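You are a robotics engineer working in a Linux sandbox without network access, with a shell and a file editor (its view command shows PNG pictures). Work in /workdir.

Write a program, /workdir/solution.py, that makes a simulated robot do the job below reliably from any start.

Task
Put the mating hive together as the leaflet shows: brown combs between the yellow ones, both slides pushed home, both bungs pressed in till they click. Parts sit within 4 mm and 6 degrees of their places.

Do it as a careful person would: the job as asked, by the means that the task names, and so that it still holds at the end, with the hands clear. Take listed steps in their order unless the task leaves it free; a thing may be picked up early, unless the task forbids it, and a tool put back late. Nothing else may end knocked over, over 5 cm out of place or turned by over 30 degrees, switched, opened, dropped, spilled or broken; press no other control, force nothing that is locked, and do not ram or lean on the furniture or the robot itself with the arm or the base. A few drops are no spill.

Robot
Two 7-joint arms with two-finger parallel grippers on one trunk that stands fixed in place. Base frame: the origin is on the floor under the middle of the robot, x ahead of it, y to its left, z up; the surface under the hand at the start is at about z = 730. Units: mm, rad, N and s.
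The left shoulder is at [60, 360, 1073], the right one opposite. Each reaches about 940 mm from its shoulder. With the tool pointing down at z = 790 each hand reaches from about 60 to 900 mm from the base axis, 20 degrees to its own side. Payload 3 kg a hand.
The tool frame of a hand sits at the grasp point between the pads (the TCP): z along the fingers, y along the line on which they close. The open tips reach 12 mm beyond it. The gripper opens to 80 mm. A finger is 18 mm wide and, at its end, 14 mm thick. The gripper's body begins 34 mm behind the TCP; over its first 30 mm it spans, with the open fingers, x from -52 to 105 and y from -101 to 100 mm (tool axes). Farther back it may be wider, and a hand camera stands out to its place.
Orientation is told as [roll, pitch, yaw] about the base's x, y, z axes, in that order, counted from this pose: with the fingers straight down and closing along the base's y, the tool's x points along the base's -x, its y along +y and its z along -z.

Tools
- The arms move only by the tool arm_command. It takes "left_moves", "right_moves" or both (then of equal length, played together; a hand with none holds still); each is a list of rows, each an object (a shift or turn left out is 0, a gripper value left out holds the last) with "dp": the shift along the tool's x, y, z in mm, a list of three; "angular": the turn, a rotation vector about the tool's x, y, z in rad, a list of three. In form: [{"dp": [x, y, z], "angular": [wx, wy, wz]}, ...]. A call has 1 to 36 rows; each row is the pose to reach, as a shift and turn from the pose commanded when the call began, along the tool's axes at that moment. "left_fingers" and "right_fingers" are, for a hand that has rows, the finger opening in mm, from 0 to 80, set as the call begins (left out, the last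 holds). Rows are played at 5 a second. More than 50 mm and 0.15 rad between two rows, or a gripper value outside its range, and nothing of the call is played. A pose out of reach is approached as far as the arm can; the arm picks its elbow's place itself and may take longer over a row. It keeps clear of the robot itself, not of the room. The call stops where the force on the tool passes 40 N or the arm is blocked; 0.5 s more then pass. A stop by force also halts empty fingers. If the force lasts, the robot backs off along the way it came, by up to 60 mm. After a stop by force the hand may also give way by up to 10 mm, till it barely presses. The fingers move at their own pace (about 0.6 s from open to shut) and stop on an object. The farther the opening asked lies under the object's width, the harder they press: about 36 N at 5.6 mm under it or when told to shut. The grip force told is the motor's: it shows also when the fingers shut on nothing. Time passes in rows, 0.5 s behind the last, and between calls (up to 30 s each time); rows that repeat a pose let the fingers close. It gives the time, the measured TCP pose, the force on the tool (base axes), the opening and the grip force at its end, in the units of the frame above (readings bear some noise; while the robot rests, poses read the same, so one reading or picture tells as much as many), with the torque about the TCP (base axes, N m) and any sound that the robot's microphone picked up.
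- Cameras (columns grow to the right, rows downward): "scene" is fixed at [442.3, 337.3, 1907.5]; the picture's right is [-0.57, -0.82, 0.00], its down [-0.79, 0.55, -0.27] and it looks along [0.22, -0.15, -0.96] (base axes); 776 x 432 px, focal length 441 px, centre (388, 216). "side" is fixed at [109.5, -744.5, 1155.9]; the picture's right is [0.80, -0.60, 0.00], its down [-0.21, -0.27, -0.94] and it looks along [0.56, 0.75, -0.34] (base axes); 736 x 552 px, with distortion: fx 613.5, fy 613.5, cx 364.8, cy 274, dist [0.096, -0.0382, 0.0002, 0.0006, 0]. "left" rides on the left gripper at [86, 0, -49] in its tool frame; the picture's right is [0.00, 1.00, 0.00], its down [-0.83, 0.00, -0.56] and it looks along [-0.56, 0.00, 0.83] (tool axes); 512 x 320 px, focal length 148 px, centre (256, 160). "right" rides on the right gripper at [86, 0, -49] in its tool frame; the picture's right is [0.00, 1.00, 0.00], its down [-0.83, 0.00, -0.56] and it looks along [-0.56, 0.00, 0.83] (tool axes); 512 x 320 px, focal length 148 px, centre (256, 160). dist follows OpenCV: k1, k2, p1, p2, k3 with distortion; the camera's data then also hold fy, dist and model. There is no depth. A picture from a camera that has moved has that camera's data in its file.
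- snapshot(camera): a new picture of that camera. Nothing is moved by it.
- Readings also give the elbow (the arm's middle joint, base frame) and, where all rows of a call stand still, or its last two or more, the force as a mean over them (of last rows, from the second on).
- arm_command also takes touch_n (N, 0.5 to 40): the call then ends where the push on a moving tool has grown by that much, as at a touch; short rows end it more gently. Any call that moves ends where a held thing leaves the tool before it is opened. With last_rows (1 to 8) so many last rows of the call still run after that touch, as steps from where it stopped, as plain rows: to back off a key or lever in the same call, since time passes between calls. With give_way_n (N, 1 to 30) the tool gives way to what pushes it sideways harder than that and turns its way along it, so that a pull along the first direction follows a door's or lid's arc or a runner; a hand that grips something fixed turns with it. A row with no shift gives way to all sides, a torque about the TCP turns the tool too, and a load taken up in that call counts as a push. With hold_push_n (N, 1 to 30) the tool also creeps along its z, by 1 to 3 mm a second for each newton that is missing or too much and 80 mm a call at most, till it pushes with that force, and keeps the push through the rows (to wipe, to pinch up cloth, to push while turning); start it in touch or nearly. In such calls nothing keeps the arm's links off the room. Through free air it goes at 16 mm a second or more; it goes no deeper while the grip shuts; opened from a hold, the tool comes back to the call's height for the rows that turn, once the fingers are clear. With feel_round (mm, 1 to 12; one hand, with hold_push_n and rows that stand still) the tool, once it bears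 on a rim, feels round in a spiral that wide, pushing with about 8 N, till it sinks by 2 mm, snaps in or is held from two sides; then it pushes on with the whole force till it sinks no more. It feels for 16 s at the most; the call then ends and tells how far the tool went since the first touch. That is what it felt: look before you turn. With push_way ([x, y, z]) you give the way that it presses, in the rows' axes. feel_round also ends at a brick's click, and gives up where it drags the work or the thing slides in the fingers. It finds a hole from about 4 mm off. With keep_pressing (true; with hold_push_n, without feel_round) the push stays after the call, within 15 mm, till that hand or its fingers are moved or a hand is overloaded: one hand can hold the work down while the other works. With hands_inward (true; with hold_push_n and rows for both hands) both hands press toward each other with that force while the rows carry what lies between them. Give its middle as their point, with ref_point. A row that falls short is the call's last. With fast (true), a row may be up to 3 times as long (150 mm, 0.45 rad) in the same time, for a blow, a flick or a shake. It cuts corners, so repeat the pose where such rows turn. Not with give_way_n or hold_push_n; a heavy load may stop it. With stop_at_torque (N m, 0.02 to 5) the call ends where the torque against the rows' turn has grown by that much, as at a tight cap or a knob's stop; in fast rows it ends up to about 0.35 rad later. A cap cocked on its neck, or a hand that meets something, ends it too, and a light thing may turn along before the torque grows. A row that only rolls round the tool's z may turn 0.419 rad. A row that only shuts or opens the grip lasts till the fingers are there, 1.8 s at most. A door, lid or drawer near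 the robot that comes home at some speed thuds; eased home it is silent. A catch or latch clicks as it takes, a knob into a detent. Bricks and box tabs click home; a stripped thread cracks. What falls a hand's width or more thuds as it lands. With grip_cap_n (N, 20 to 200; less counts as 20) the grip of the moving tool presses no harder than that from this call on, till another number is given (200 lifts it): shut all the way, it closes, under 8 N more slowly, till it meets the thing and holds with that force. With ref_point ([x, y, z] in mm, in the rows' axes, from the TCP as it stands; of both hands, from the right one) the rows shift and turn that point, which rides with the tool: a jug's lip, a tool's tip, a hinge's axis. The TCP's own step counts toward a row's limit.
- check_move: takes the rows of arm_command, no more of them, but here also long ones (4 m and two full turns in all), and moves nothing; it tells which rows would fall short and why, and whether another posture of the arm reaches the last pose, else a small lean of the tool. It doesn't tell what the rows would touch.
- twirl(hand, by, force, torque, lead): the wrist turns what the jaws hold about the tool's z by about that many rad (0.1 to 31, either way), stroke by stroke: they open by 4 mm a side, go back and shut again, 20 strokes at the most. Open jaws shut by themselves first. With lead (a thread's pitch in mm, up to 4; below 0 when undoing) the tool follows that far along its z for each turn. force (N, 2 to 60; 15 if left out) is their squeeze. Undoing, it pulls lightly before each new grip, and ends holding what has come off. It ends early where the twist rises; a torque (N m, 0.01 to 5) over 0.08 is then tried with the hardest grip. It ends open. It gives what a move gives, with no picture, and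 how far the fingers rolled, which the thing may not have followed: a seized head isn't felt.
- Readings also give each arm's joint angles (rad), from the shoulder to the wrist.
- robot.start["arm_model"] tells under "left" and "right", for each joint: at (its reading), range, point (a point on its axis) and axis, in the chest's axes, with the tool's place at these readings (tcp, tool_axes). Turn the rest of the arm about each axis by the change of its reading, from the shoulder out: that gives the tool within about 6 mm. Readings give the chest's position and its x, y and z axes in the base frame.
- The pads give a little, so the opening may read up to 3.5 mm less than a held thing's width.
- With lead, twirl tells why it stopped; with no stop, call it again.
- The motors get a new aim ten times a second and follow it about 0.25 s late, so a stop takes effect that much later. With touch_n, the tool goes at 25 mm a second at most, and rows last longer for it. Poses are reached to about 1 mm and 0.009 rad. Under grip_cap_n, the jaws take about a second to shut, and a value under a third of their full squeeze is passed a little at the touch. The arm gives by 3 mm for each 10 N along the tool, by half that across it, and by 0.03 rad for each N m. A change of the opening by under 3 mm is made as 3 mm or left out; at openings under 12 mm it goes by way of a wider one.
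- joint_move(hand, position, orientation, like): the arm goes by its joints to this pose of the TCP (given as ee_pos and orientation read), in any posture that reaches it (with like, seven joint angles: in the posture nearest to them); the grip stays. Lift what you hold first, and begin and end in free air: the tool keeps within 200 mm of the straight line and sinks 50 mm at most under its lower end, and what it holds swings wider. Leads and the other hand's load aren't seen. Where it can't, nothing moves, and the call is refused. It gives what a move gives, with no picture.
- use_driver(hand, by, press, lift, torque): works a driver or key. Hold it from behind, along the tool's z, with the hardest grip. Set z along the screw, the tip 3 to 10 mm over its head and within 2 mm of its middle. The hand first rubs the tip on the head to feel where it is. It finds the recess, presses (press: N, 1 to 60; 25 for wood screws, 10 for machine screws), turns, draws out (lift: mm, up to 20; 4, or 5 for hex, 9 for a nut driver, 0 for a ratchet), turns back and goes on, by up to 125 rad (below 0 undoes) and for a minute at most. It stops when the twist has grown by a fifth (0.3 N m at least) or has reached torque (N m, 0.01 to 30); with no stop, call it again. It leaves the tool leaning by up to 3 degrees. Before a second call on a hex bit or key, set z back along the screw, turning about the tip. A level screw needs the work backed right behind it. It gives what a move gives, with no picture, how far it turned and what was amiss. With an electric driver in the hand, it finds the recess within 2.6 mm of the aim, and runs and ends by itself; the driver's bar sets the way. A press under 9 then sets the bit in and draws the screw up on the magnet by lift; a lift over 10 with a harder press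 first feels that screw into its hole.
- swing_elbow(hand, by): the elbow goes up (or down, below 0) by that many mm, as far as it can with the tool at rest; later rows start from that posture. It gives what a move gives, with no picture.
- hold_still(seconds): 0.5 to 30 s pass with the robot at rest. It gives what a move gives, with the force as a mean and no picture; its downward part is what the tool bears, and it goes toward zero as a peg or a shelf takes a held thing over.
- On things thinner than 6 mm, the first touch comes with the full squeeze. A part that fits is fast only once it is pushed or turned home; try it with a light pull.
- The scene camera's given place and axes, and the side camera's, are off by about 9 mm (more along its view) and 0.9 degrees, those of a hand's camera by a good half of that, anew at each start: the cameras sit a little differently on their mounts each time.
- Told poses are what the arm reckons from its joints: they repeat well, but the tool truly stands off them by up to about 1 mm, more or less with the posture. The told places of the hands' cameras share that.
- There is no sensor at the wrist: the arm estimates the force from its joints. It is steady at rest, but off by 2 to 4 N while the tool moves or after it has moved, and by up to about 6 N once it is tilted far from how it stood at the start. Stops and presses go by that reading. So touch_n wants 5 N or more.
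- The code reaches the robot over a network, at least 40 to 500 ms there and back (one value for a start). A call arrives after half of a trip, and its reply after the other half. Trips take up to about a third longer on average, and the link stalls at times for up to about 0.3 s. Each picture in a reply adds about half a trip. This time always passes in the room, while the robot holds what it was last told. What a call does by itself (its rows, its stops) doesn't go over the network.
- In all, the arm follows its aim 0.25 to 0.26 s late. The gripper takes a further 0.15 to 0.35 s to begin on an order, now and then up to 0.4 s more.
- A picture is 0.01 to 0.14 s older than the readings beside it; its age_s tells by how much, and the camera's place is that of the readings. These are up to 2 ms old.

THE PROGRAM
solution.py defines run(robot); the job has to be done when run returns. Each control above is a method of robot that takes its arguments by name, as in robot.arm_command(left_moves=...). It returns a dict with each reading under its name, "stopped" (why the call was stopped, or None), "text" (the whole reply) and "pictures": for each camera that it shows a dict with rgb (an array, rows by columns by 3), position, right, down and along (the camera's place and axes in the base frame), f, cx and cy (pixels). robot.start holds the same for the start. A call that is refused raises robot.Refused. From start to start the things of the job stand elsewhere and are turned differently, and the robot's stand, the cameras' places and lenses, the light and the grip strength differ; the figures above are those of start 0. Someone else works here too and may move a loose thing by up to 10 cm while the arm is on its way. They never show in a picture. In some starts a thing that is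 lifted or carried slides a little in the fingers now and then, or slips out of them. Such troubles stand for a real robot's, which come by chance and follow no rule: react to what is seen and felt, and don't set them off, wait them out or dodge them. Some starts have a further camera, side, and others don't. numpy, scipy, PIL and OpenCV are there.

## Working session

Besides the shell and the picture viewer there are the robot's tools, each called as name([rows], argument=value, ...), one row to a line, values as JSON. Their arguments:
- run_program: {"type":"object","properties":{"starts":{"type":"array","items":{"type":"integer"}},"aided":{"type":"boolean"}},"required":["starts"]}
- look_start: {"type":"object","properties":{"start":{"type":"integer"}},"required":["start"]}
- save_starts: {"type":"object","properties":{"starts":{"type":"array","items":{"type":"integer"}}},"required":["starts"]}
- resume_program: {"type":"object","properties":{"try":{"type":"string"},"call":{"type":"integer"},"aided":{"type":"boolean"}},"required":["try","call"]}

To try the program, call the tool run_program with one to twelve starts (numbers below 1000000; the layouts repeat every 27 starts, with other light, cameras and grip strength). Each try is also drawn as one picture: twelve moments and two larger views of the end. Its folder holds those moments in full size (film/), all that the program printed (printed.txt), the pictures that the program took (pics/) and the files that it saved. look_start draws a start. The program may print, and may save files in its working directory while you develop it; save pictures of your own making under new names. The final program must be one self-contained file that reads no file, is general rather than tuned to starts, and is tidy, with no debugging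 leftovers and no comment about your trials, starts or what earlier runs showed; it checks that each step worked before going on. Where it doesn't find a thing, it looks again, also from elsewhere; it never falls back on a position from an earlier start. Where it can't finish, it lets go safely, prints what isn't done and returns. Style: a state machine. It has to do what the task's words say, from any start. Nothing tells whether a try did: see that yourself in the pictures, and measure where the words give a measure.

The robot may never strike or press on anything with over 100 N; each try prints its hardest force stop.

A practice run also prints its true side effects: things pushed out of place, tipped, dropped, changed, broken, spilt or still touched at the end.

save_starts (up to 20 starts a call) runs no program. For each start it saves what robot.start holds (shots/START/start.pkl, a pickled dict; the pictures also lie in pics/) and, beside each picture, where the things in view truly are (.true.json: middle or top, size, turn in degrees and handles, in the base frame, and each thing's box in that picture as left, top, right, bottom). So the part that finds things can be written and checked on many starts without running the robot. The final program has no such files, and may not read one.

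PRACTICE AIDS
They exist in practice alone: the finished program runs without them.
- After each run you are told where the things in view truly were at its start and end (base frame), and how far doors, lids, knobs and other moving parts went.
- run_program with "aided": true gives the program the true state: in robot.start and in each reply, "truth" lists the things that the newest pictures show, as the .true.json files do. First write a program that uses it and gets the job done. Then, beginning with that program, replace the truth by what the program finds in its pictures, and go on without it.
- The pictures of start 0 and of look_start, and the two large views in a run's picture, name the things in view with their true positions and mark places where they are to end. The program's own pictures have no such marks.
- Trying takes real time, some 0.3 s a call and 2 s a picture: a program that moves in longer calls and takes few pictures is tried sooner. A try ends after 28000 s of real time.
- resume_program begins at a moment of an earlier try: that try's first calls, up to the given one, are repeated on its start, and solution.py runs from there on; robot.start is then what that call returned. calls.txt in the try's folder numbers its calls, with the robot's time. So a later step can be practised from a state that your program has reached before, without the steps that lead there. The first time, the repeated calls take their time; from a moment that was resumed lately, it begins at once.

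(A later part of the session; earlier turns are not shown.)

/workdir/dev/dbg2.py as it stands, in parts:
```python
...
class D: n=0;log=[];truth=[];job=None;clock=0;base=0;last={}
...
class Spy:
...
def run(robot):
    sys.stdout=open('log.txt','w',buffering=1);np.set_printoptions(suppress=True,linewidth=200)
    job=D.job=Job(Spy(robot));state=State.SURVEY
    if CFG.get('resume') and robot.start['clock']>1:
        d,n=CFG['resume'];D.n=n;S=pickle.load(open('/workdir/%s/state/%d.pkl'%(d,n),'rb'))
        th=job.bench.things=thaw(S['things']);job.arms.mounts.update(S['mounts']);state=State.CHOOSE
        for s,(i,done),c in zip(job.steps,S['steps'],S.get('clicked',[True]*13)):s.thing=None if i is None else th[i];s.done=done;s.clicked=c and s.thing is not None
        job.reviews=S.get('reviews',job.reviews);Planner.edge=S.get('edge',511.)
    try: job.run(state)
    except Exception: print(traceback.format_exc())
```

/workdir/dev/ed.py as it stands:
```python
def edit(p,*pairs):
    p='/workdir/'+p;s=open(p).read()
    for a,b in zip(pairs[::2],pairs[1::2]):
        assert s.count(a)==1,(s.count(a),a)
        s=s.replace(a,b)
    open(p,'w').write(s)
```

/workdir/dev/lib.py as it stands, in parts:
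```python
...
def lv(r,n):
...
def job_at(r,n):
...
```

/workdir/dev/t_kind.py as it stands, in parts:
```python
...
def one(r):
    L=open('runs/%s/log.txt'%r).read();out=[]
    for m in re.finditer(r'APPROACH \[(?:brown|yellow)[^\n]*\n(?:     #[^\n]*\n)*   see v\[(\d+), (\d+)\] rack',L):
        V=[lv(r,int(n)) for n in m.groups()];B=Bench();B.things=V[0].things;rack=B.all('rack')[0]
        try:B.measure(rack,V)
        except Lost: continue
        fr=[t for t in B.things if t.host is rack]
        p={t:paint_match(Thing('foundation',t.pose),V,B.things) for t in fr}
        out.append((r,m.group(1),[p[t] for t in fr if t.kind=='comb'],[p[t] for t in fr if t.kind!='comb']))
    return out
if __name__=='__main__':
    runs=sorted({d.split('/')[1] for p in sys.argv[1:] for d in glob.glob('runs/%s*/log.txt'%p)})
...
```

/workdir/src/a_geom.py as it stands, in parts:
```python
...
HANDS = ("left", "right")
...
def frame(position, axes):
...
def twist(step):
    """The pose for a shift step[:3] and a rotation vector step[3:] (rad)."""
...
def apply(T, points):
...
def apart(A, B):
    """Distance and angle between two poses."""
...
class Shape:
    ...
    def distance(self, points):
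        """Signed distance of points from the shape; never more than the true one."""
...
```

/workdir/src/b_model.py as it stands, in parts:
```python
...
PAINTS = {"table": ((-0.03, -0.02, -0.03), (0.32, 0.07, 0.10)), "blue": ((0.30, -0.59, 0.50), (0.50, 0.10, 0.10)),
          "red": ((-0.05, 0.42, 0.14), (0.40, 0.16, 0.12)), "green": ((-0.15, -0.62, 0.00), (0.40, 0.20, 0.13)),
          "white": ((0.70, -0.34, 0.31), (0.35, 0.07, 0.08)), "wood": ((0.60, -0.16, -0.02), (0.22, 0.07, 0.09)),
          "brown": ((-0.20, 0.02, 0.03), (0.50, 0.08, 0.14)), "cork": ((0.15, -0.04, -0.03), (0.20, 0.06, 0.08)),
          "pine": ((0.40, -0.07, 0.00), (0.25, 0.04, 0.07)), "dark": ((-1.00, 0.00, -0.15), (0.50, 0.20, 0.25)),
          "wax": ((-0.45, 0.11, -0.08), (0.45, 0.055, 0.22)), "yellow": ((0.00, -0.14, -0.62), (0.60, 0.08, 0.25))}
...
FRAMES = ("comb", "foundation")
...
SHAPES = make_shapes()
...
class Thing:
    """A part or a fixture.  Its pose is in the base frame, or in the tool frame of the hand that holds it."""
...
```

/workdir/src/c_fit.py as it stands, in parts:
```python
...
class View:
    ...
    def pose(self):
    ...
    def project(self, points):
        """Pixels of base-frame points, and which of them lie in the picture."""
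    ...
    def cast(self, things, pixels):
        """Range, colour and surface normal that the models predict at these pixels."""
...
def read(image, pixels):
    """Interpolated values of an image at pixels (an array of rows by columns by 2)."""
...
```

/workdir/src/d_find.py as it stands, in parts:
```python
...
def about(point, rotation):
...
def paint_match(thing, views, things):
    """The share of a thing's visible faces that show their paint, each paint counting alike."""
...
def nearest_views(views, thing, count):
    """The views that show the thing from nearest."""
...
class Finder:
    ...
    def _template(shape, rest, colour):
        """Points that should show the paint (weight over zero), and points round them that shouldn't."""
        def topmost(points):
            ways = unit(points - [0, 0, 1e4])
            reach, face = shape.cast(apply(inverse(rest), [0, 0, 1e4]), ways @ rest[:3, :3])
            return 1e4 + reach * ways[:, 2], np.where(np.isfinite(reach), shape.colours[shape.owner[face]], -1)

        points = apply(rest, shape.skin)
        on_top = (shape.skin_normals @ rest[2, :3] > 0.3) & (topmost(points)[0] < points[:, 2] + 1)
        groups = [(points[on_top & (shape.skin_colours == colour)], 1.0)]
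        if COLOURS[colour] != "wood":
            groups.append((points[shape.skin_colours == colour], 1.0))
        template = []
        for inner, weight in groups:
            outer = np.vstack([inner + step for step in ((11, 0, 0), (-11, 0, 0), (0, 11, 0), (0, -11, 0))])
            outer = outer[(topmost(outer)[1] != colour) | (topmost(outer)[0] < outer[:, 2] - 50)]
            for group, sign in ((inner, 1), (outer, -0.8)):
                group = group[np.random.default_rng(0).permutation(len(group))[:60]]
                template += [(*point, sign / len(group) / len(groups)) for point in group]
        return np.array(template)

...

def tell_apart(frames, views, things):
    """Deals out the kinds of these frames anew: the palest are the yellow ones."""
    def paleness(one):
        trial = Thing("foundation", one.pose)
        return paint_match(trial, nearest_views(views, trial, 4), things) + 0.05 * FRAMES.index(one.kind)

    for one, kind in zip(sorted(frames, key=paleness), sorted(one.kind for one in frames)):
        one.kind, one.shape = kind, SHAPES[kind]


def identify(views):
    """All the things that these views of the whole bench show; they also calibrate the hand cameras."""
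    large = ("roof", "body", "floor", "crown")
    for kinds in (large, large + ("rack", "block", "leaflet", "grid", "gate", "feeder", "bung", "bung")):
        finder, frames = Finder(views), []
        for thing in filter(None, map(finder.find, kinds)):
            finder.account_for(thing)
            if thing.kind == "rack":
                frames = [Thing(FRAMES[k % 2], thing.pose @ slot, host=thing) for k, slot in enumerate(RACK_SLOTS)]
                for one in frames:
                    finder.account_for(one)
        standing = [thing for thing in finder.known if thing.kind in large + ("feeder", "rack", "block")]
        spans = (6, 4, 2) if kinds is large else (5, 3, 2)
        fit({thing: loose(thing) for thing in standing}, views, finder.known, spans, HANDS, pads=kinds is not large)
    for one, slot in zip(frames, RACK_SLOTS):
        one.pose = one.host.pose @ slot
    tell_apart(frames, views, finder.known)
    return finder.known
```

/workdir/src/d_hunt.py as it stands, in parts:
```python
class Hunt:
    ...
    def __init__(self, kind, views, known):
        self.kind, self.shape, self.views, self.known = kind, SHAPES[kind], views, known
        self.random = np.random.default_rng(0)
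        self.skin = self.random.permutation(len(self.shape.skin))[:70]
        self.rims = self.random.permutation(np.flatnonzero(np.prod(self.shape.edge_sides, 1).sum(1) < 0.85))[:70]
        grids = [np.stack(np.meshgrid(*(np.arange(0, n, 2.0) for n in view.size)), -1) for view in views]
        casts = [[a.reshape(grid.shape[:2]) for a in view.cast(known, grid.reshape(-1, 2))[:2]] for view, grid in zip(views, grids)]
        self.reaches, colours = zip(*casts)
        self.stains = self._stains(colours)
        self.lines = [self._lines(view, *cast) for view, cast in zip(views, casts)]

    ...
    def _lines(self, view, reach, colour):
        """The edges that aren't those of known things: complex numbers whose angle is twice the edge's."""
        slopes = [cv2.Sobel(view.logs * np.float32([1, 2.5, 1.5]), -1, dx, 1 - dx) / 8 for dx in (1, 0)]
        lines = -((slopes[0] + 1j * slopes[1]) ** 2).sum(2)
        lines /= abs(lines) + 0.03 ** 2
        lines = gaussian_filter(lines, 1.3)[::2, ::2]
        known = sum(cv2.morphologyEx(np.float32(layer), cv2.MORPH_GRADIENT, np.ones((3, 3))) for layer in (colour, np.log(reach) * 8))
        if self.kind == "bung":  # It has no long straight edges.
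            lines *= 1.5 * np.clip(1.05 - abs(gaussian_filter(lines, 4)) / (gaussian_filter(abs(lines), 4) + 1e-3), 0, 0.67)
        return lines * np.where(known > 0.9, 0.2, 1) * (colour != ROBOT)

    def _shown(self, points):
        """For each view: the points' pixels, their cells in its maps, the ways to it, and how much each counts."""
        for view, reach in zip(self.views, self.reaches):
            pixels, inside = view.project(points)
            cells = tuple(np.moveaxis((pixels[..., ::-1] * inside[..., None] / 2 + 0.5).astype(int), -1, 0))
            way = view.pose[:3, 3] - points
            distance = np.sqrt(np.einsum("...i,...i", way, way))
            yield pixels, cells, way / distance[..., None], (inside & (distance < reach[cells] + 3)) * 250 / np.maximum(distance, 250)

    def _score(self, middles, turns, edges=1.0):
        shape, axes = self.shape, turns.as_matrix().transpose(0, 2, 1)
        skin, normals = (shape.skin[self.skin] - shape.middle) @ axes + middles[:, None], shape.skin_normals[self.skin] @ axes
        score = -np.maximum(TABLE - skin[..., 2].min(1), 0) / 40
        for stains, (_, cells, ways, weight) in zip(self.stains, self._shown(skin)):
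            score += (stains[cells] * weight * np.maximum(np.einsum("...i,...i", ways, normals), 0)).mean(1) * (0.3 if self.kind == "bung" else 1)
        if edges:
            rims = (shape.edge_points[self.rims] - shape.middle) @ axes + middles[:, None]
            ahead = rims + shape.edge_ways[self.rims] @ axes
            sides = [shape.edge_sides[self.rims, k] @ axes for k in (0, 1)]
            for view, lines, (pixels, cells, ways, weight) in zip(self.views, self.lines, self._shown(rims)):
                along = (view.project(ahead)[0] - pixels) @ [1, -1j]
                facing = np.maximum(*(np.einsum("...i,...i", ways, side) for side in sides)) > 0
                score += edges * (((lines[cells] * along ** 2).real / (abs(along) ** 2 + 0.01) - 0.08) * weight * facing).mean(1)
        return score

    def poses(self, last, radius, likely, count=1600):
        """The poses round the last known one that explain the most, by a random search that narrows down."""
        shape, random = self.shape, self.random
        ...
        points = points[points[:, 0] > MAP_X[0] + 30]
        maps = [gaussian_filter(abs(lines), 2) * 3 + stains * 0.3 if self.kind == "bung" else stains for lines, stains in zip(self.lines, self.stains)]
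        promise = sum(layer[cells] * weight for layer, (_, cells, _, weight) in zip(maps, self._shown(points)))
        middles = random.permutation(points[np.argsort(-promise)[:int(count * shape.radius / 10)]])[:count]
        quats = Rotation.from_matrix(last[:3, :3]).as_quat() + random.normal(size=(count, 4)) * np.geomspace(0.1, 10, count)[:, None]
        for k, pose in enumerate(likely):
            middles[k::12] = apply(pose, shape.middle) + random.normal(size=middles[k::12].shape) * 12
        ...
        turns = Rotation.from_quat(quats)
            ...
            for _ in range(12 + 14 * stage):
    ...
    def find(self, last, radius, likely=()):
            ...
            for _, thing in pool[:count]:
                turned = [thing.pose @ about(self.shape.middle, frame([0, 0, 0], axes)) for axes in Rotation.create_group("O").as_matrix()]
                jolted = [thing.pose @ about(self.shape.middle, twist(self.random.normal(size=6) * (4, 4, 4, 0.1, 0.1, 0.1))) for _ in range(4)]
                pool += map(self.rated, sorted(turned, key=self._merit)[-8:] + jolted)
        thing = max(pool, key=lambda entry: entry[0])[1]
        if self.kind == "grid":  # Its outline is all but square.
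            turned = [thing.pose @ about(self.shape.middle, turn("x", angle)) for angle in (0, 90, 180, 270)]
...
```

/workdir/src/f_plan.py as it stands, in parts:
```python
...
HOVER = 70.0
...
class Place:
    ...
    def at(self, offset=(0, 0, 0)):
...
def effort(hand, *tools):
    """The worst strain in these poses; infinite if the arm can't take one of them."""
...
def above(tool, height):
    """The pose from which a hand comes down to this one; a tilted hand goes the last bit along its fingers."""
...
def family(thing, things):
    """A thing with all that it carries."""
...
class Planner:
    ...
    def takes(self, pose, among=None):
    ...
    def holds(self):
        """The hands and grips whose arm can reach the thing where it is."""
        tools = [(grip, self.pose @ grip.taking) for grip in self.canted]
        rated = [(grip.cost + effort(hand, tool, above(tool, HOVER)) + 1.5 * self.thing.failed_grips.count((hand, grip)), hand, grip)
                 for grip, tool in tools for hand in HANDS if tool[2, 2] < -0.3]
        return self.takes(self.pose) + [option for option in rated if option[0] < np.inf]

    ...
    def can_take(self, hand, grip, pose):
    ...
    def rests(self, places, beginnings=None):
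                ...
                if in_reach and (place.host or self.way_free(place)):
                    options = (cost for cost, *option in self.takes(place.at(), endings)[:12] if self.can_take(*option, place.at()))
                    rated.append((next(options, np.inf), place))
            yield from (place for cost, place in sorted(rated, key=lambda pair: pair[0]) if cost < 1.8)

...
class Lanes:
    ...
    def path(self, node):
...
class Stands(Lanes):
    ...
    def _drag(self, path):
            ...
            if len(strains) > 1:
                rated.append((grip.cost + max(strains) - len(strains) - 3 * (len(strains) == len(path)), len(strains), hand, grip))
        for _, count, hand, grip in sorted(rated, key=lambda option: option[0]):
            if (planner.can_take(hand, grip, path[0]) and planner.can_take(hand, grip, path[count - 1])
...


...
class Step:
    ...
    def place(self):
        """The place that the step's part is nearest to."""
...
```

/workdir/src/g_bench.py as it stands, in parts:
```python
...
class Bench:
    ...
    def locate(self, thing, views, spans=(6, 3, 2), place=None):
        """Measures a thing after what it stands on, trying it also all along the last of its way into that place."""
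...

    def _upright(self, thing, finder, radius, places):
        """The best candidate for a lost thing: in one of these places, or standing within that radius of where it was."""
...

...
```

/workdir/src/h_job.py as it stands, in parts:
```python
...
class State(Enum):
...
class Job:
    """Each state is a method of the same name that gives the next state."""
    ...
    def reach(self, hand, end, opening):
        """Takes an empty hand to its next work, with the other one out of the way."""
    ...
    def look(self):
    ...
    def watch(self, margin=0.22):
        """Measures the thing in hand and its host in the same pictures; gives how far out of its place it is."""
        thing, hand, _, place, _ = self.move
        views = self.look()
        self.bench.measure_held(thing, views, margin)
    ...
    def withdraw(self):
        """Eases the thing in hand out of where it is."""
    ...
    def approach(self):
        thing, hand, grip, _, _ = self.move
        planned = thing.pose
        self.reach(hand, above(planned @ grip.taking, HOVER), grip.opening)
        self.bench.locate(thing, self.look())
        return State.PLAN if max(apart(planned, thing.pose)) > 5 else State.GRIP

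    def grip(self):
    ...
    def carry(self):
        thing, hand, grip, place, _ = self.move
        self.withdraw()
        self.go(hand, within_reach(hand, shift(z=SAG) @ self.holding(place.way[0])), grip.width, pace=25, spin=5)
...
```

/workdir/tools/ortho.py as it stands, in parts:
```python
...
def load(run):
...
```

```bash
cd /workdir; cat > /tmp/e.py <<'E'
exec(open('dev/ed.py').read())
s=open('src/d_find.py').read()
a=s.index('def tell_apart');b=s.index('def identify')
s=s[:a]+'''def paleness(one, views, things):
    """The brightness of a frame's top bar against the bench; where little of it shows, what its kind should have."""
    points, values = apply(one.pose, [(x, y, 92) for x in (-3, 0, 3) for y in range(-40, 41, 10)]), []
    for view in nearest_views(views, one, 4):
        pixels, inside = view.project(points)
        inside &= view.cast(things, pixels)[0] > np.linalg.norm(points - view.pose[:3, 3], axis=1) - 3
        values += read(view.logs, pixels[None])[0, inside, 0].tolist()
    return np.median(values + [0.1 if one.kind == "comb" else 0.7] * 5)


def tell_apart(frames, views, things):
    """Deals out the kinds of these frames anew: the palest are the yellow ones."""
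    kinds = sorted(one.kind for one in frames)
    for one, kind in zip(sorted(frames, key=lambda one: paleness(one, views, things)), kinds):
        one.kind, one.shape = kind, SHAPES[kind]


'''+s[b:]
open('src/d_find.py','w').write(s)
s=open('dev/t_kind.py').read()
s=s.replace("paint_match(Thing('foundation',t.pose),V,B.things)","paleness(t,V,B.things)")
s=s.replace("    return out\n","""    if os.path.exists('runs/%s/state/24.pkl'%r):
        th=job_at(r,24).bench.things;m=pickle.load(open('runs/%s/state/24.pkl'%r,'rb'))['mounts'];V=[lv(r,n) for n in (4,6,8,10,12,15,17,19,21,23)]
        for v in V:v.mounts=m
        fr=[t for t in th if t.kind in FRAMES];p={t:paleness(t,V,th) for t in fr}
        out.append((r,'survey',[p[t] for t in fr if t.kind=='comb'],[p[t] for t in fr if t.kind!='comb']))
    return out
""")
s+="""    b=np.concatenate([e[3] for e in R if '227' not in e[1]]);y=np.concatenate([e[4] for e in R if '227' not in e[1]]);print(np.percentile(b,[0,5,50,95,100]),np.percentile(y,[0,5,50,95,100]))
"""
open('dev/t_kind.py','w').write(s)
E
python /tmp/e.py; OMP_NUM_THREADS=1 timeout 570 python dev/t_kind.py 02 03 04
```

```text
386
(np.float64(-0.8533376753330231), '044_start227', '265', array([ 0.47, -0.12,  0.01]), array([-0.38,  0.59]))
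(np.float64(-0.7808754481375217), '029_start24', '190', array([0.03]), array([ 0.42, -0.75]))
(np.float64(-0.5470822602510452), '044_start227', '250', array([ 0.17, -0.1 ,  0.04]), array([-0.37,  0.61]))
(np.float64(-0.46381497755646706), '044_start227', '295', array([-0.26, -0.1 ]), array([-0.56,  0.53]))
(np.float64(-0.46164100989699364), '044_start227', '288', array([-0.26, -0.07]), array([-0.53,  0.53]))
(np.float64(-0.11582185328006744), '044_start198', '187', array([-0.26, -0.49]), array([-0.38,  0.09]))
(np.float64(-0.08733085542917252), '029_start20', '111', array([-0.8 , -0.25,  0.07]), array([-0.01,  0.55]))
(np.float64(-0.06655266880989075), '043_start212', '230', array([-0.06]), array([ 0.51, -0.13]))
(np.float64(-0.05937590077519417), '028_start71', '249', array([-0.21,  0.19, -0.71]), array([0.13, 0.55]))
(np.float64(-0.028814852237701416), '029_start8', '123', array([-0.85, -0.86, -0.28]), array([-0.31, -0.22]))
(np.float64(-0.014519207179546356), '037_start129', '244', array([-0.29,  0.13]), array([0.12, 0.51]))
(np.float64(-0.010846376419067383), '044_start198', '164', array([-0.33,  0.06, -0.82]), array([0.05, 0.46]))
(np.float64(-0.00949542224407196), '043_start212', '206', array([-0.04,  0.35]), array([0.7 , 0.34]))
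(np.float64(-0.0053834468126297), '043_start210', '237', array([-0.24]), array([-0.24,  0.3 ]))
(np.float64(-0.0027152150869369507), '029_start24', '180', array([-0.16]), array([-0.03, -0.17]))
(np.float64(0.009931616485118866), '044_start222', '200', array([-0.16]), array([ 0.39, -0.15]))
(np.float64(0.016991019248962402), '044_start232', '146', array([-0.13, -0.65,  0.23]), array([0.24, 0.61]))
(np.float64(0.022409111261367798), '037_start127', '232', array([-0.14]), array([-0.12,  0.28]))
(np.float64(0.023930013179779053), '032_start80', '171', array([-0.84, -0.15, -0.65]), array([-0.13,  0.16]))
(np.float64(0.028521038591861725), '044_start227', '325', array([-0.24]), array([-0.21,  0.26]))
(np.float64(0.03167927265167236), '029_start24', '172', array([-0.39]), array([-0.36, -0.13]))
(np.float64(0.03272411227226257), '032_start87', '192', array([-0.19]), array([ 0.37, -0.15]))
(np.float64(0.04443788528442383), '032_start77', '168', array([-0.06, -0.54,  0.31]), array([0.36, 0.7 ]))
(np.float64(0.04696391522884369), '029_start19', '146', array([-0.26,  0.13]), array([0.18, 0.52]))
(np.float64(0.05132205691188574), '037_start123', '202', array([-0.36,  0.01]), array([0.06, 0.4 ]))
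[-0.88   -0.5425 -0.01    0.26    0.38  ] [-0.75    0.0195  0.61    0.81    0.96  ]
```

```bash
cd /workdir; cat > /tmp/e.py <<'E'
exec(open('dev/ed.py').read())
edit('src/d_find.py','''    """The brightness of a frame's top bar against the bench; where little of it shows, what its kind should have."""''',
'''    """How much less red than the bench a frame's top bar is; where little of it shows, what its kind should have."""''',
'''read(view.logs, pixels[None])[0, inside, 0].tolist()
    return np.median(values + [0.1 if one.kind == "comb" else 0.7] * 5)''','''read(view.logs, pixels[None])[0, inside, 1].tolist()
    return -np.median(values + [PAINTS["brown" if one.kind == "comb" else "wood"][0][1]] * 5)''')
E
python /tmp/e.py; OMP_NUM_THREADS=1 timeout 570 python dev/t_kind.py 02 03 04
```

```text
386
(np.float64(-0.2044512340798974), '044_start227', '265', array([ 0.18, -0.04, -0.04]), array([-0.03,  0.22]))
(np.float64(-0.17222334258258343), '044_start227', '250', array([ 0.14, -0.04, -0.04]), array([-0.03,  0.24]))
(np.float64(-0.08243135713040828), '029_start24', '190', array([-0.02]), array([ 0.14, -0.1 ]))
(np.float64(0.020392675884068012), '044_start227', '318', array([-0.04]), array([-0.02,  0.13]))
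(np.float64(0.030504198744893074), '044_start227', '325', array([-0.05]), array([-0.02,  0.13]))
(np.float64(0.03262630384415388), '044_start227', '288', array([-0.05, -0.04]), array([-0.01,  0.16]))
(np.float64(0.03542783623561263), '044_start227', '295', array([-0.04, -0.04]), array([-0.01,  0.16]))
(np.float64(0.05747081898152828), '029_start19', '146', array([-0.03,  0.04]), array([0.1 , 0.14]))
(np.float64(0.06292016245424747), '044_start232', '146', array([-0.02, -0.02,  0.05]), array([0.11, 0.14]))
(np.float64(0.06304950267076492), '032_start77', '168', array([-0.02, -0.03,  0.03]), array([0.1 , 0.14]))
(np.float64(0.06579630542546511), '043_start210', '210', array([-0.05,  0.03]), array([0.1 , 0.13]))
(np.float64(0.0660671629011631), '043_start212', '206', array([-0.02,  0.05]), array([0.16, 0.11]))
(np.float64(0.06692318804562092), '030_start16', '322', array([-0.02,  0.04]), array([0.13, 0.1 ]))
(np.float64(0.06966064497828484), '028_start71', '249', array([-0.02,  0.06, -0.02]), array([0.13, 0.15]))
(np.float64(0.07105587981641293), '033_start117', '167', array([-0.05,  0.01, -0.04]), array([0.09, 0.12]))
(np.float64(0.07604423351585865), '037_start123', '202', array([-0.02,  0.03]), array([0.11, 0.12]))
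(np.float64(0.0769854923710227), '030_start19', '260', array([-0.04,  0.02]), array([0.1 , 0.12]))
(np.float64(0.08404597081243992), '029_start19', '123', array([-0.02,  0.05,  0.03]), array([0.13, 0.15]))
(np.float64(0.08425549976527691), '044_start198', '164', array([-0.07,  0.  , -0.02]), array([0.09, 0.12]))
(np.float64(0.0854340698570013), '037_start129', '244', array([-0.04,  0.04]), array([0.12, 0.13]))
(np.float64(0.0881558284163475), '030_start16', '240', array([-0.02,  0.05,  0.03]), array([0.15, 0.14]))
(np.float64(0.08880351483821869), '043_start196', '186', array([-0.02,  0.06,  0.03]), array([0.14, 0.15]))
(np.float64(0.08956198208034039), '044_start216', '147', array([-0.02,  0.04,  0.03]), array([0.13, 0.15]))
(np.float64(0.09100131131708622), '037_start124', '144', array([-0.04,  0.05,  0.03]), array([0.14, 0.14]))
(np.float64(0.0930537898093462), '044_start224', '232', array([0.01, 0.02]), array([0.11, 0.13]))
[-0.07 -0.05 -0.02  0.03  0.06] [-0.1   0.11  0.15  0.16  0.31]
```

```bash
cd /workdir; cat > /tmp/e.py <<'E'
exec(open('dev/ed.py').read())
edit('src/h_job.py','''        planned = thing.pose
        self.reach(hand, above(planned @ grip.taking, HOVER), grip.opening)
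        self.bench.locate(thing, self.look())
        return State.PLAN if max(apart(planned, thing.pose)) > 5 else State.GRIP
''','''        planned, kind, things = thing.pose, thing.kind, self.bench.things
        self.reach(hand, above(planned @ grip.taking, HOVER), grip.opening)
        views = self.look()
        self.bench.locate(thing, views)
        if thing.host and thing.host.kind == "rack":
            tell_apart(family(thing.host, things)[1:], views, things)
        return State.PLAN if thing.kind != kind or max(apart(planned, thing.pose)) > 5 else State.GRIP
''')
E
python /tmp/e.py; cat src/a_geom.py src/e_arm.py src/z_run.py; awk 'length>130{print FILENAME":"FNR": "length}' src/*.py
```

```text
"""Assembles the mating hive in the order of its leaflet.

Every part has a small polyhedral model.  The parts are found by colour in the
cameras' pictures, measured by fitting the models' edges, gripped in a way that
is both within reach and clear of the neighbours, guided in under the eyes of
both hand cameras, and measured again where they sit.  Units: mm, N, degrees.
"""
import itertools
from collections import Counter, namedtuple
from dataclasses import dataclass, replace
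from enum import Enum, auto
from functools import cached_property, lru_cache, partial

import cv2
import numpy as np
from scipy.ndimage import gaussian_filter
from scipy.sparse import csr_matrix
from scipy.sparse.csgraph import dijkstra
from scipy.spatial import ConvexHull
from scipy.spatial.transform import Rotation

HANDS = ("left", "right")
TABLE = 730.0
UP = np.array([0.0, 0.0, 1.0])


# ------------------------------------------------------------------ geometry

def shift(x=0.0, y=0.0, z=0.0):
    T = np.eye(4)
    T[:3, 3] = x, y, z
    return T


def turn(axis, degrees):
    T = np.eye(4)
    i, j = {"x": (1, 2), "y": (2, 0), "z": (0, 1)}[axis]
    T[i, i] = T[j, j] = np.cos(np.radians(degrees))
    T[j, i] = np.sin(np.radians(degrees))
    T[i, j] = -T[j, i]
    return T


def frame(position, axes):
    T = shift(*position)
    T[:3, :3] = Rotation.from_matrix(axes).as_matrix()
    return T


def twist(step):
    """The pose for a shift step[:3] and a rotation vector step[3:] (rad)."""
    T = shift(*step[:3])
    T[:3, :3] = Rotation.from_rotvec(step[3:]).as_matrix()
    return T


def untwist(T):
    return np.r_[T[:3, 3], Rotation.from_matrix(T[:3, :3]).as_rotvec()]


def inverse(T):
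    return np.linalg.inv(T)


def apply(T, points):
    return np.asarray(points, float) @ T[:3, :3].T + T[:3, 3]


def unit(v):
    v = np.asarray(v, float)
    return v / np.maximum(np.linalg.norm(v, axis=-1, keepdims=True), 1e-9)


def on_table(x, y, yaw):
    return shift(x, y, TABLE) @ turn("z", yaw)


def yaw_of(T):
    return np.degrees(np.arctan2(T[1, 0], T[0, 0]))


def lean_of(T):
    return np.degrees(np.arccos(np.clip(T[2, 2], -1, 1)))


def stands_on_bench(T):
    return lean_of(T) < 5 and abs(T[2, 3] - TABLE) < 2.5


def wrap(degrees):
    return (degrees + 180) % 360 - 180


def apart(A, B):
    """Distance and angle between two poses."""
    cosine = (np.trace(A[:3, :3].T @ B[:3, :3]) - 1) / 2
    return np.linalg.norm(A[:3, 3] - B[:3, 3]), np.degrees(np.arccos(np.clip(cosine, -1, 1)))


def between(A, B, share):
    """The pose that share of the way from A to B."""
    turned = A @ twist(np.r_[0, 0, 0, untwist(inverse(A) @ B)[3:] * share])
    return frame(A[:3, 3] + (B[:3, 3] - A[:3, 3]) * share, turned[:3, :3])


def box(colour, x, y, z):
    return colour, np.array(list(itertools.product(x, y, z)), float)


def prism(colour, axis, span, outline):
    """A convex outline drawn out along one axis."""
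    return colour, np.array([np.insert(np.array(p, float), axis, s) for s in span for p in outline])


def disc(colour, x, y, radius, z, sides=20):
    a = np.arange(sides) * 2 * np.pi / sides
    return prism(colour, 2, z, np.c_[x + radius * np.cos(a), y + radius * np.sin(a)])


def mirrored(axis, *solids):
    flip = np.where(np.arange(3) == axis, -1, 1)
    return list(solids) + [(colour, corners * flip) for colour, corners in solids]


class Shape:
    """A union of convex solids, each of one colour, with points along its edges and on its faces."""

    def __init__(self, solids, spacing=3.0):
        self.solids = [corners for _, corners in solids]
        self.corners = np.vstack(self.solids)
        self.low, self.high = self.corners.min(0), self.corners.max(0)
        self.middle, self.radius = (self.low + self.high) / 2, np.linalg.norm(self.high - self.low) / 2
        self.colours = np.array([COLOURS.index(colour) for colour, _ in solids])
        faces, edges, skin, first = [], [], [], 0
        for _, corners in solids:
            planes = []
            for plane in ConvexHull(corners).equations:
                if all(plane[:3] @ known[:3] < 0.99999 for known in planes):
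                    planes.append(plane)
            planes = np.array(planes)
            touch = abs(corners @ planes[:, :3].T + planes[:, 3]) < 0.02
            for i, j in itertools.combinations(range(len(corners)), 2):
                shared = np.flatnonzero(touch[i] & touch[j])
                if len(shared) >= 2:
                    count = max(1, int(np.linalg.norm(corners[i] - corners[j]) / spacing))
                    edges += [(first + i, first + j, (k + 0.5) / count, *planes[shared[:2], :3].ravel())
                              for k in range(count)]
            skin += [self._face_points(corners[touch[:, k]], planes, k, len(faces)) for k in range(len(planes))]
            faces.append(planes)
            first += len(corners)
        self.planes = np.vstack(faces)
        self.starts = np.cumsum([0] + [len(planes) for planes in faces[:-1]])
        self.owner = np.repeat(np.arange(len(faces)), [len(planes) for planes in faces])
        edges = np.array(edges)
        a, b = self.corners[edges[:, 0].astype(int)], self.corners[edges[:, 1].astype(int)]
        points = a + (b - a) * edges[:, 2:3]
        sides = edges[:, 3:].reshape(-1, 2, 3)
        bare = (self.distance(points + 0.3 * unit(sides.sum(1))) > 0.02)
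        self.edge_source = edges[bare, :3]
        self.edge_points, self.edge_ways, self.edge_sides = points[bare], unit(b - a)[bare], sides[bare]
        self.edge_lots = (np.arange(bare.sum()) * 0.618034) % 1
        self.spacing = spacing
        skin = np.vstack(skin)
        skin = skin[self.distance(skin[:, :3] + 0.5 * skin[:, 3:6]) > 0.1]
        self.skin, self.skin_normals = skin[:, :3], skin[:, 3:6]
        self.skin_colours = self.colours[skin[:, 6].astype(int)]
        self.shell = np.vstack([self.corners, self.edge_points[self.edge_lots < 0.4], self.skin[::3]])

    @staticmethod
    def _face_points(corners, planes, k, solid, pitch=7.0):
        normal, middle = planes[k, :3], corners.mean(0)
        u = unit(np.cross(normal, np.eye(3)[np.argmin(abs(normal))]))
        v = np.cross(normal, u)
        grid = []
        for way in (u, v):
            reach = (corners - middle) @ way
            count = max(1, round(np.ptp(reach) / pitch))
            grid.append(reach.min() + (np.arange(count) + 0.5) / count * np.ptp(reach))
        points = np.array([middle + a * u + b * v for a in grid[0] for b in grid[1]])
        points = points[(points @ planes[:, :3].T + planes[:, 3]).max(1) < 0.05]
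        return np.c_[points, np.tile(np.r_[normal, solid], (len(points), 1))]

    def distance(self, points):
        """Signed distance of points from the shape; never more than the true one."""
        heights = points @ self.planes[:, :3].T + self.planes[:, 3]
        return np.maximum.reduceat(heights, self.starts, axis=1).min(1)

    def cast(self, origin, ways):
        """For rays from one origin: the range to the first hit (inf for none) and the face hit."""
        ways = np.where(abs(ways) < 1e-9, 1e-9, ways)
        near, far = (self.low - origin) / ways, (self.high - origin) / ways
        leave = np.maximum(near, far).min(1)
        rays = np.flatnonzero((np.minimum(near, far).max(1) <= leave) & (leave > 0))
        reach, face = np.full(len(ways), np.inf), np.zeros(len(ways), int)
        if len(rays):
            slope = (ways[rays] @ self.planes[:, :3].T).astype(np.float32)
            slope[slope == 0] = 1e-9
            t = -(self.planes[:, :3] @ origin + self.planes[:, 3]).astype(np.float32) / slope
            entries = np.where(slope < 0, t, -np.inf)
            enter = np.maximum.reduceat(entries, self.starts, axis=1)
            leave = np.minimum.reduceat(np.where(slope > 0, t, np.inf), self.starts, axis=1)
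            enter[(enter > leave) | (enter <= 0)] = np.inf
            solid = enter.argmin(1)
            reach[rays] = enter[np.arange(len(rays)), solid]
            face[rays] = np.where(self.owner == solid[:, None], entries, -np.inf).argmax(1)
        return reach, face


# ---------------------------------------------------------------- the arms

SIDE = {"left": 1, "right": -1}
OTHER = {"left": "right", "right": "left"}
UPPER_ARM, FOREARM, WRIST_OFFSET, HAND_LENGTH = 326.6, 392.8, 88.0, 207.0
FULL_STRETCH = 713.0
TWIST_RANGE = (-195.0, 105.0)


class Trouble(Exception):
    """A step didn't go as planned."""


def tool_pose(x, y, z, yaw=0.0, tilt=0.0):
    """Fingers down, turned by yaw, and tilted away from the hand camera's side."""
    return shift(x, y, z) @ turn("z", yaw) @ turn("y", -tilt) @ TOOL_DOWN


class Posture:
    """How an arm with its elbow up reaches a tool pose."""

    def __init__(self, hand, tool):
        self.hand, self.tool = hand, tool
        self.shoulder = np.array([60.0, 360.0 * SIDE[hand], 1073.0])
        z = tool[:3, 2]
        flange = tool[:3, 3] - HAND_LENGTH * z
        forearm = (flange - self.shoulder) * [1, 1, 0]
        for _ in range(5):
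            link = forearm - (forearm @ z) * z
            self.link = link / (np.sqrt(link @ link) + 1e-9)
            self.wrist = flange - WRIST_OFFSET * self.link
            line = self.wrist - self.shoulder
            self.stretch, level = np.sqrt(line @ line), np.hypot(line[0], line[1])
            cosine = (FOREARM ** 2 + self.stretch ** 2 - UPPER_ARM ** 2) / (2 * FOREARM * self.stretch)
            slope = np.arctan2(line[2], level) - np.arccos(min(cosine, 1))
            outward = line * [1, 1, 0] / level
            forearm = outward * np.cos(slope - 0.212) + UP * np.sin(slope - 0.212)
        self.elbow = self.wrist - FOREARM * (outward * np.cos(slope) + UP * np.sin(slope))
        self.bend = np.degrees(np.arccos(np.clip(forearm @ z, -1, 1)))
        lift = outward * -np.sin(slope - 0.212) + UP * np.cos(slope - 0.212)
        self.roll = np.degrees(np.arccos(np.clip(-unit(z - (z @ forearm) * forearm) @ lift, -1, 1)))
        turned = np.degrees(np.arctan2(-self.link @ tool[:3, 1], -self.link @ tool[:3, 0])) * SIDE[hand]
        self.twist = (turned + 225) % 360 - 225

    @property
    def feasible(self):
        return (330 < self.stretch < FULL_STRETCH and 8 < self.bend < 160 and self.roll < 95
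                and TWIST_RANGE[0] < self.twist < TWIST_RANGE[1])

    @property
    def strain(self):
        """Zero for an easy posture, about one next to a limit."""
        excess = [(self.stretch - 680) / 30, (35 - self.bend) / 25, (self.roll - 45) / 40,
                  (self.twist - 80) / 30, (-170 - self.twist) / 30]
        return float((np.maximum(excess, 0) ** 2).sum())

    def balls(self):
        """Centres and radii of balls that cover the wrist and the forearm."""
        flange = self.wrist + WRIST_OFFSET * self.link
        centres = [flange + self.tool[:3, 2] * k for k in (-30, 30, 85)] + list(np.linspace(self.wrist, self.elbow, 6))
        return np.array(centres), np.array([58, 58, 56, 85, 80, 72, 72, 72, 80])

    def twisted(self, twist):
        return self.tool @ turn("z", (self.twist - twist) * SIDE[self.hand])


def within_reach(hand, tool):
    """The pose, drawn in toward the shoulder if it is too far out."""
    for _ in range(2):
        posture = Posture(hand, tool)
        excess = max(posture.stretch - FULL_STRETCH + 2, 0)
        tool = shift(*(unit((posture.shoulder - posture.wrist) * [1, 1, 0]) * excess)) @ tool
    return tool


def sweep(hand, start, end, step=20.0):
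    """Poses from start to end on a straight line, turning the way round that the wrist allows."""
    twists = Posture(hand, start).twist, Posture(hand, end).twist
    axis = np.cross(start[:3, 2], end[:3, 2])
    tip = unit(axis) * np.arctan2(np.linalg.norm(axis), start[:3, 2] @ end[:3, 2])
    count = int(max(apart(start, end)[0] / step, abs(twists[1] - twists[0]) * 4 / step,
                    np.degrees(np.linalg.norm(tip)) * 4 / step)) + 1
    poses = []
    for share in np.arange(1, count) / count:
        tool = twist(np.r_[0, 0, 0, tip * share]) @ start
        tool[:3, 3] = start[:3, 3] + (end[:3, 3] - start[:3, 3]) * share
        poses.append(Posture(hand, within_reach(hand, tool)).twisted(twists[0] + (twists[1] - twists[0]) * share))
    return poses + [end]


def paced(start, poses, pace, spin):
    """Rows along a path of poses: at most pace mm and spin degrees each, eased at both ends."""
    path = [start] + list(poses)
    marks = np.cumsum([0] + [max(d / pace, a / spin, 1e-6) for d, a in map(apart, path, path[1:])])
    count = int(np.ceil(marks[-1] + min(marks[-1], 2.0)))
    speeds = np.minimum(np.minimum(np.arange(1, count + 1), np.arange(count, 0, -1)) / 3, 1)
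    rows = []
    for mark in np.cumsum(speeds) / speeds.sum() * marks[-1]:
        k = min(max(np.searchsorted(marks, mark), 1), len(marks) - 1)
        rows.append(between(path[k - 1], path[k], (mark - marks[k - 1]) / (marks[k] - marks[k - 1])))
    return rows


class Arms:
    """The robot's controls in terms of poses in the base frame."""

    def __init__(self, robot):
        self.robot, self.reply = robot, robot.start
        self.mounts = {camera: np.eye(4) for camera in HANDS + ("scene",)}
        self.aims = {hand: self.tool(hand) for hand in HANDS}
        self.clicks = 0

    def tool(self, hand):
        axes = Rotation.from_euler("xyz", self.reply[hand + "_orientation"]).as_matrix()
        return frame(self.reply[hand + "_ee_pos"], axes) @ TOOL_DOWN

    def opening(self, hand):
        return self.reply[hand + "_opening"]

    def wound_up(self, hand):
        """Whether the shoulder's joints have crept far round against each other."""
        return max(abs(self.reply[hand + "_joint angles"][k]) for k in (0, 2)) > 1.3

    def raise_elbow(self, hand):
        """With the elbow back and out to the side, the shoulder would wind itself up on the next long reach."""
        _, nod, swivel, *_ = self.reply[hand + "_joint angles"]
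        if nod < 0 and abs(np.sin(nod) * np.sin(swivel)) > 0.28 and not self.wound_up(hand):
            self.reply = self.robot.swing_elbow(hand=hand, by=45)
            self.aims[hand] = self.tool(hand)

    def unwind(self, hand):
        """Changes to the plain posture for the present pose; gives whether that was possible."""
        swing, nod, swivel, *rest = self.reply[hand + "_joint angles"]
        like = [np.radians(wrap(np.degrees(swing + swivel))), nod * np.cos(swivel), 0.0, *rest]
        try:
            self.reply = self.robot.joint_move(hand=hand, position=list(self.reply[hand + "_ee_pos"]), like=like,
                                               orientation=list(self.reply[hand + "_orientation"]))
        except self.robot.Refused:
            return False
        self.aims[hand] = self.tool(hand)
        return True

    def play(self, hand, rows, fingers=None, **options):
        """Plays rows of poses; gives the reason if the arm stopped on the way."""
        for first in range(0, len(rows), 36):
            batch = rows[first:first + 36]
            steps = [untwist(inverse(self.aims[hand]) @ row) for row in batch]
            order = {hand + "_moves": [{"dp": s[:3].tolist(), "angular": s[3:].tolist()} for s in steps]}
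            if fingers is not None:
                order[hand + "_fingers"] = float(fingers)
            self.reply = self.robot.arm_command(**order, **options)
            self.clicks += any(line.startswith("heard") and ("snap" in line or "click" in line)
                               for line in self.reply["text"].splitlines())
            miss = max(apart(self.tool(hand), batch[-1]))
            stopped = self.reply["stopped"] or ("out of reach" if "out of reach" in self.reply["text"] and miss > 6 else None)
            # Rows count from the commanded pose, round which the joints' friction scatters the measured one.
            self.aims[hand] = between(batch[-1], self.tool(hand), 1.0 if stopped or miss > 3 else 0.3)
            if stopped:
                return stopped
        return None

    def move(self, hand, *poses, pace=35.0, spin=6.0, **options):
        rows = paced(self.aims[hand], poses, pace, spin)
        return self.play(hand, rows + rows[-1:], **options)

    def travel(self, hand, *poses, **options):
        """A move through what should be free air."""
        stopped = self.move(hand, *poses, **options)
        if stopped:
            raise Trouble(f"the {hand} arm stopped: {stopped}")

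    def fingers(self, hand, opening):
        """Sets the fingers, once more if a stop halted them; gives the opening reached."""
        for _ in range(3):
            if not self.play(hand, [self.aims[hand]] * 4, fingers=opening):
                break
        return self.opening(hand)

    def snapshot(self, camera):
        picture = self.robot.snapshot(camera=camera)["pictures"][camera]
        return View(camera, picture, self.mounts, {hand: self.tool(hand) for hand in HANDS},
                    {hand: self.opening(hand) for hand in HANDS})


def run(robot):
    Job(robot).run()
src/d_hunt.py:12: 132
src/d_hunt.py:41: 134
src/d_hunt.py:53: 134
src/d_hunt.py:60: 146
src/d_hunt.py:76: 151
src/d_hunt.py:79: 133
src/d_hunt.py:132: 139
src/d_hunt.py:133: 144
src/f_plan.py:266: 133
src/f_plan.py:342: 132
src/f_plan.py:611: 131
```

```bash
cd /workdir; cat > /tmp/e.py <<'E'
exec(open('dev/ed.py').read())
edit('src/d_hunt.py',
'''        casts = [[a.reshape(grid.shape[:2]) for a in view.cast(known, grid.reshape(-1, 2))[:2]] for view, grid in zip(views, grids)]
''','''        casts = [[layer.reshape(grid.shape[:2]) for layer in view.cast(known, grid.reshape(-1, 2))[:2]]
                 for view, grid in zip(views, grids)]
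''',
'''        known = sum(cv2.morphologyEx(np.float32(layer), cv2.MORPH_GRADIENT, np.ones((3, 3))) for layer in (colour, np.log(reach) * 8))
''','''        known = sum(cv2.morphologyEx(np.float32(layer), cv2.MORPH_GRADIENT, np.ones((3, 3)))
                    for layer in (colour, np.log(reach) * 8))
''',
'''            yield pixels, cells, way / distance[..., None], (inside & (distance < reach[cells] + 3)) * 250 / np.maximum(distance, 250)
''','''            visible = inside & (distance < reach[cells] + 3)
            yield pixels, cells, way / distance[..., None], visible * 250 / np.maximum(distance, 250)
''',
'''            score += (stains[cells] * weight * np.maximum(np.einsum("...i,...i", ways, normals), 0)).mean(1) * (0.3 if self.kind == "bung" else 1)
''','''            facing = np.maximum(np.einsum("...i,...i", ways, normals), 0)
            score += (stains[cells] * weight * facing).mean(1) * (0.3 if self.kind == "bung" else 1)
''',
'''        maps = [gaussian_filter(abs(lines), 2) * 3 + stains * 0.3 if self.kind == "bung" else stains for lines, stains in zip(self.lines, self.stains)]
''','''        maps = [gaussian_filter(abs(lines), 2) * 3 + stains * 0.3 if self.kind == "bung" else stains
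                for lines, stains in zip(self.lines, self.stains)]
''',
'''        quats = Rotation.from_matrix(last[:3, :3]).as_quat() + random.normal(size=(count, 4)) * np.geomspace(0.1, 10, count)[:, None]
''','''        scatter = np.geomspace(0.1, 10, count)[:, None]
        quats = Rotation.from_matrix(last[:3, :3]).as_quat() + random.normal(size=(count, 4)) * scatter
''',
'''                turned = [thing.pose @ about(self.shape.middle, frame([0, 0, 0], axes)) for axes in Rotation.create_group("O").as_matrix()]
                jolted = [thing.pose @ about(self.shape.middle, twist(self.random.normal(size=6) * (4, 4, 4, 0.1, 0.1, 0.1))) for _ in range(4)]
''','''                turned = [thing.pose @ about(self.shape.middle, frame([0, 0, 0], axes))
                          for axes in Rotation.create_group("O").as_matrix()]
                jolted = [thing.pose @ about(self.shape.middle, twist(step))
                          for step in self.random.normal(size=(4, 6)) * (4, 4, 4, 0.1, 0.1, 0.1)]
''')
edit('src/f_plan.py',
'''        tools = [(grip, self.pose @ grip.taking) for grip in self.canted]
        rated = [(grip.cost + effort(hand, tool, above(tool, HOVER)) + 1.5 * self.thing.failed_grips.count((hand, grip)), hand, grip)
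''','''        tools, failed = [(grip, self.pose @ grip.taking) for grip in self.canted], self.thing.failed_grips
        rated = [(grip.cost + effort(hand, tool, above(tool, HOVER)) + 1.5 * failed.count((hand, grip)), hand, grip)
''',
'''                    options = (cost for cost, *option in self.takes(place.at(), endings)[:12] if self.can_take(*option, place.at()))
                    rated.append((next(options, np.inf), place))
''','''                    options = self.takes(place.at(), endings)[:12]
                    costs = (cost for cost, *option in options if self.can_take(*option, place.at()))
                    rated.append((next(costs, np.inf), place))
''',
'''                rated.append((grip.cost + max(strains) - len(strains) - 3 * (len(strains) == len(path)), len(strains), hand, grip))
''','''                count = len(strains)
                rated.append((grip.cost + max(strains) - count - 3 * (count == len(path)), count, hand, grip))
''')
edit('src/e_arm.py','for camera in HANDS + ("scene",)}','for camera in HANDS}')
edit('src/a_geom.py','''        self.edge_source = edges[bare, :3]
''','')
edit('dev/dbg2.py',"    job=D.job=Job(Spy(robot));state=State.SURVEY\n","    job=D.job=Job(Spy(robot));state=State.SURVEY;job.arms.mounts['scene']=np.eye(4)\n")
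E
python /tmp/e.py; cat src/*.py > /tmp/s.py; python - <<'E'
import re,ast,collections
s=open('/tmp/s.py').read();t=ast.parse(s)
words=collections.Counter(re.findall(r'[A-Za-z_]\w*',s))
names=set()
for n in ast.walk(t):
    if isinstance(n,(ast.FunctionDef,ast.ClassDef)):names.add(n.name)
    if isinstance(n,ast.Name) and isinstance(n.ctx,ast.Store):names.add(n.id)
    if isinstance(n,ast.Attribute) and isinstance(n.ctx,ast.Store):names.add(n.attr)
    if isinstance(n,ast.alias):names.add(n.asname or n.name)
print([n for n in names if words[n]==1])
# unused locals
for f in ast.walk(t):
    if isinstance(f,ast.FunctionDef):
        st={n.id for n in ast.walk(f) if isinstance(n,ast.Name) and isinstance(n.ctx,ast.Store)}|{a.arg for a in f.args.args}
        ld={n.id for n in ast.walk(f) if isinstance(n,ast.Name) and isinstance(n.ctx,ast.Load)}
        if st-ld-{'_'}:print(f.name,st-ld-{'_'})
E
awk 'length>130{print FILENAME":"FNR": "length}' src/*.py; ./mk2 "dict(calls=1400, sb=12, clock=3200)"
```

```text
['carry', 'finish', 'release', 'choose', 'plan', 'review', 'approach', 'check']
_template {'weight'}
guesses {'score'}
_upright {'self'}
carry {'thing'}
insert {'grip'}
```

```bash
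cd /workdir; cat > /tmp/e.py <<'E'
exec(open('dev/ed.py').read())
edit('src/d_find.py','''        groups = [(points[on_top & (shape.skin_colours == colour)], 1.0)]
''','''        groups = [points[on_top & (shape.skin_colours == colour)]]
''','''groups.append((points[shape.skin_colours == colour], 1.0))''','''groups.append(points[shape.skin_colours == colour])''','for inner, weight in groups:','for inner in groups:')
edit('src/g_bench.py','''    def _upright(self, thing, finder, radius, places):''','''    @staticmethod
    def _upright(thing, finder, radius, places):''')
edit('src/h_job.py','''        thing, hand, grip, place, _ = self.move
        self.withdraw()''','''        _, hand, grip, place, _ = self.move
        self.withdraw()''','''        thing, hand, grip, place, _ = self.move
        arms, end =''','''        thing, hand, _, place, _ = self.move
        arms, end =''')
E
python /tmp/e.py; ./mk2 "dict(calls=1400, sb=12, clock=3200)"; cat dev/sm
```

```text
#!/usr/bin/env python
import sys,glob,re
for d in sorted(glob.glob('/workdir/runs/%s*'%sys.argv[1]),key=lambda d:int(d.split('start')[1])):
    L=open(d+'/log.txt').read().splitlines();st='';out=[];last=None;end=''
    for l in L:
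        m=re.match(r'([A-Z_]+) \[(.*)\] (#\d+) (\d+s)',l)
        if m:
            end=m[1]+m[3]+' '+m[4]
            if m[1]!='RECOVER':st=m[1]+m[3]
        elif re.match(r'[a-z][a-z 0-9]*: ',l):
            t=re.sub(r'the (left|right) arm stopped: (stopped in row \d+ \(\w+ hand\): )?','',l);t=re.sub('the force on the tool changed.*','TOUCH',t);t=re.sub(';.*','',t)
            key=(st.split('#')[0],t)
            if key==last: out[-1]+='+'
            else: out.append(st+' '+t)
            last=key
        elif l.startswith(('SKIP','Not done','   found','   fallen','   NOTE')) or 'Error' in l: out.append(l.strip()[:110]);last=None
    print('==',d.split('/')[-1],end);[print('  ',o[:150]) for o in out[:int(sys.argv[2]) if len(sys.argv)>2 else 25]]
```

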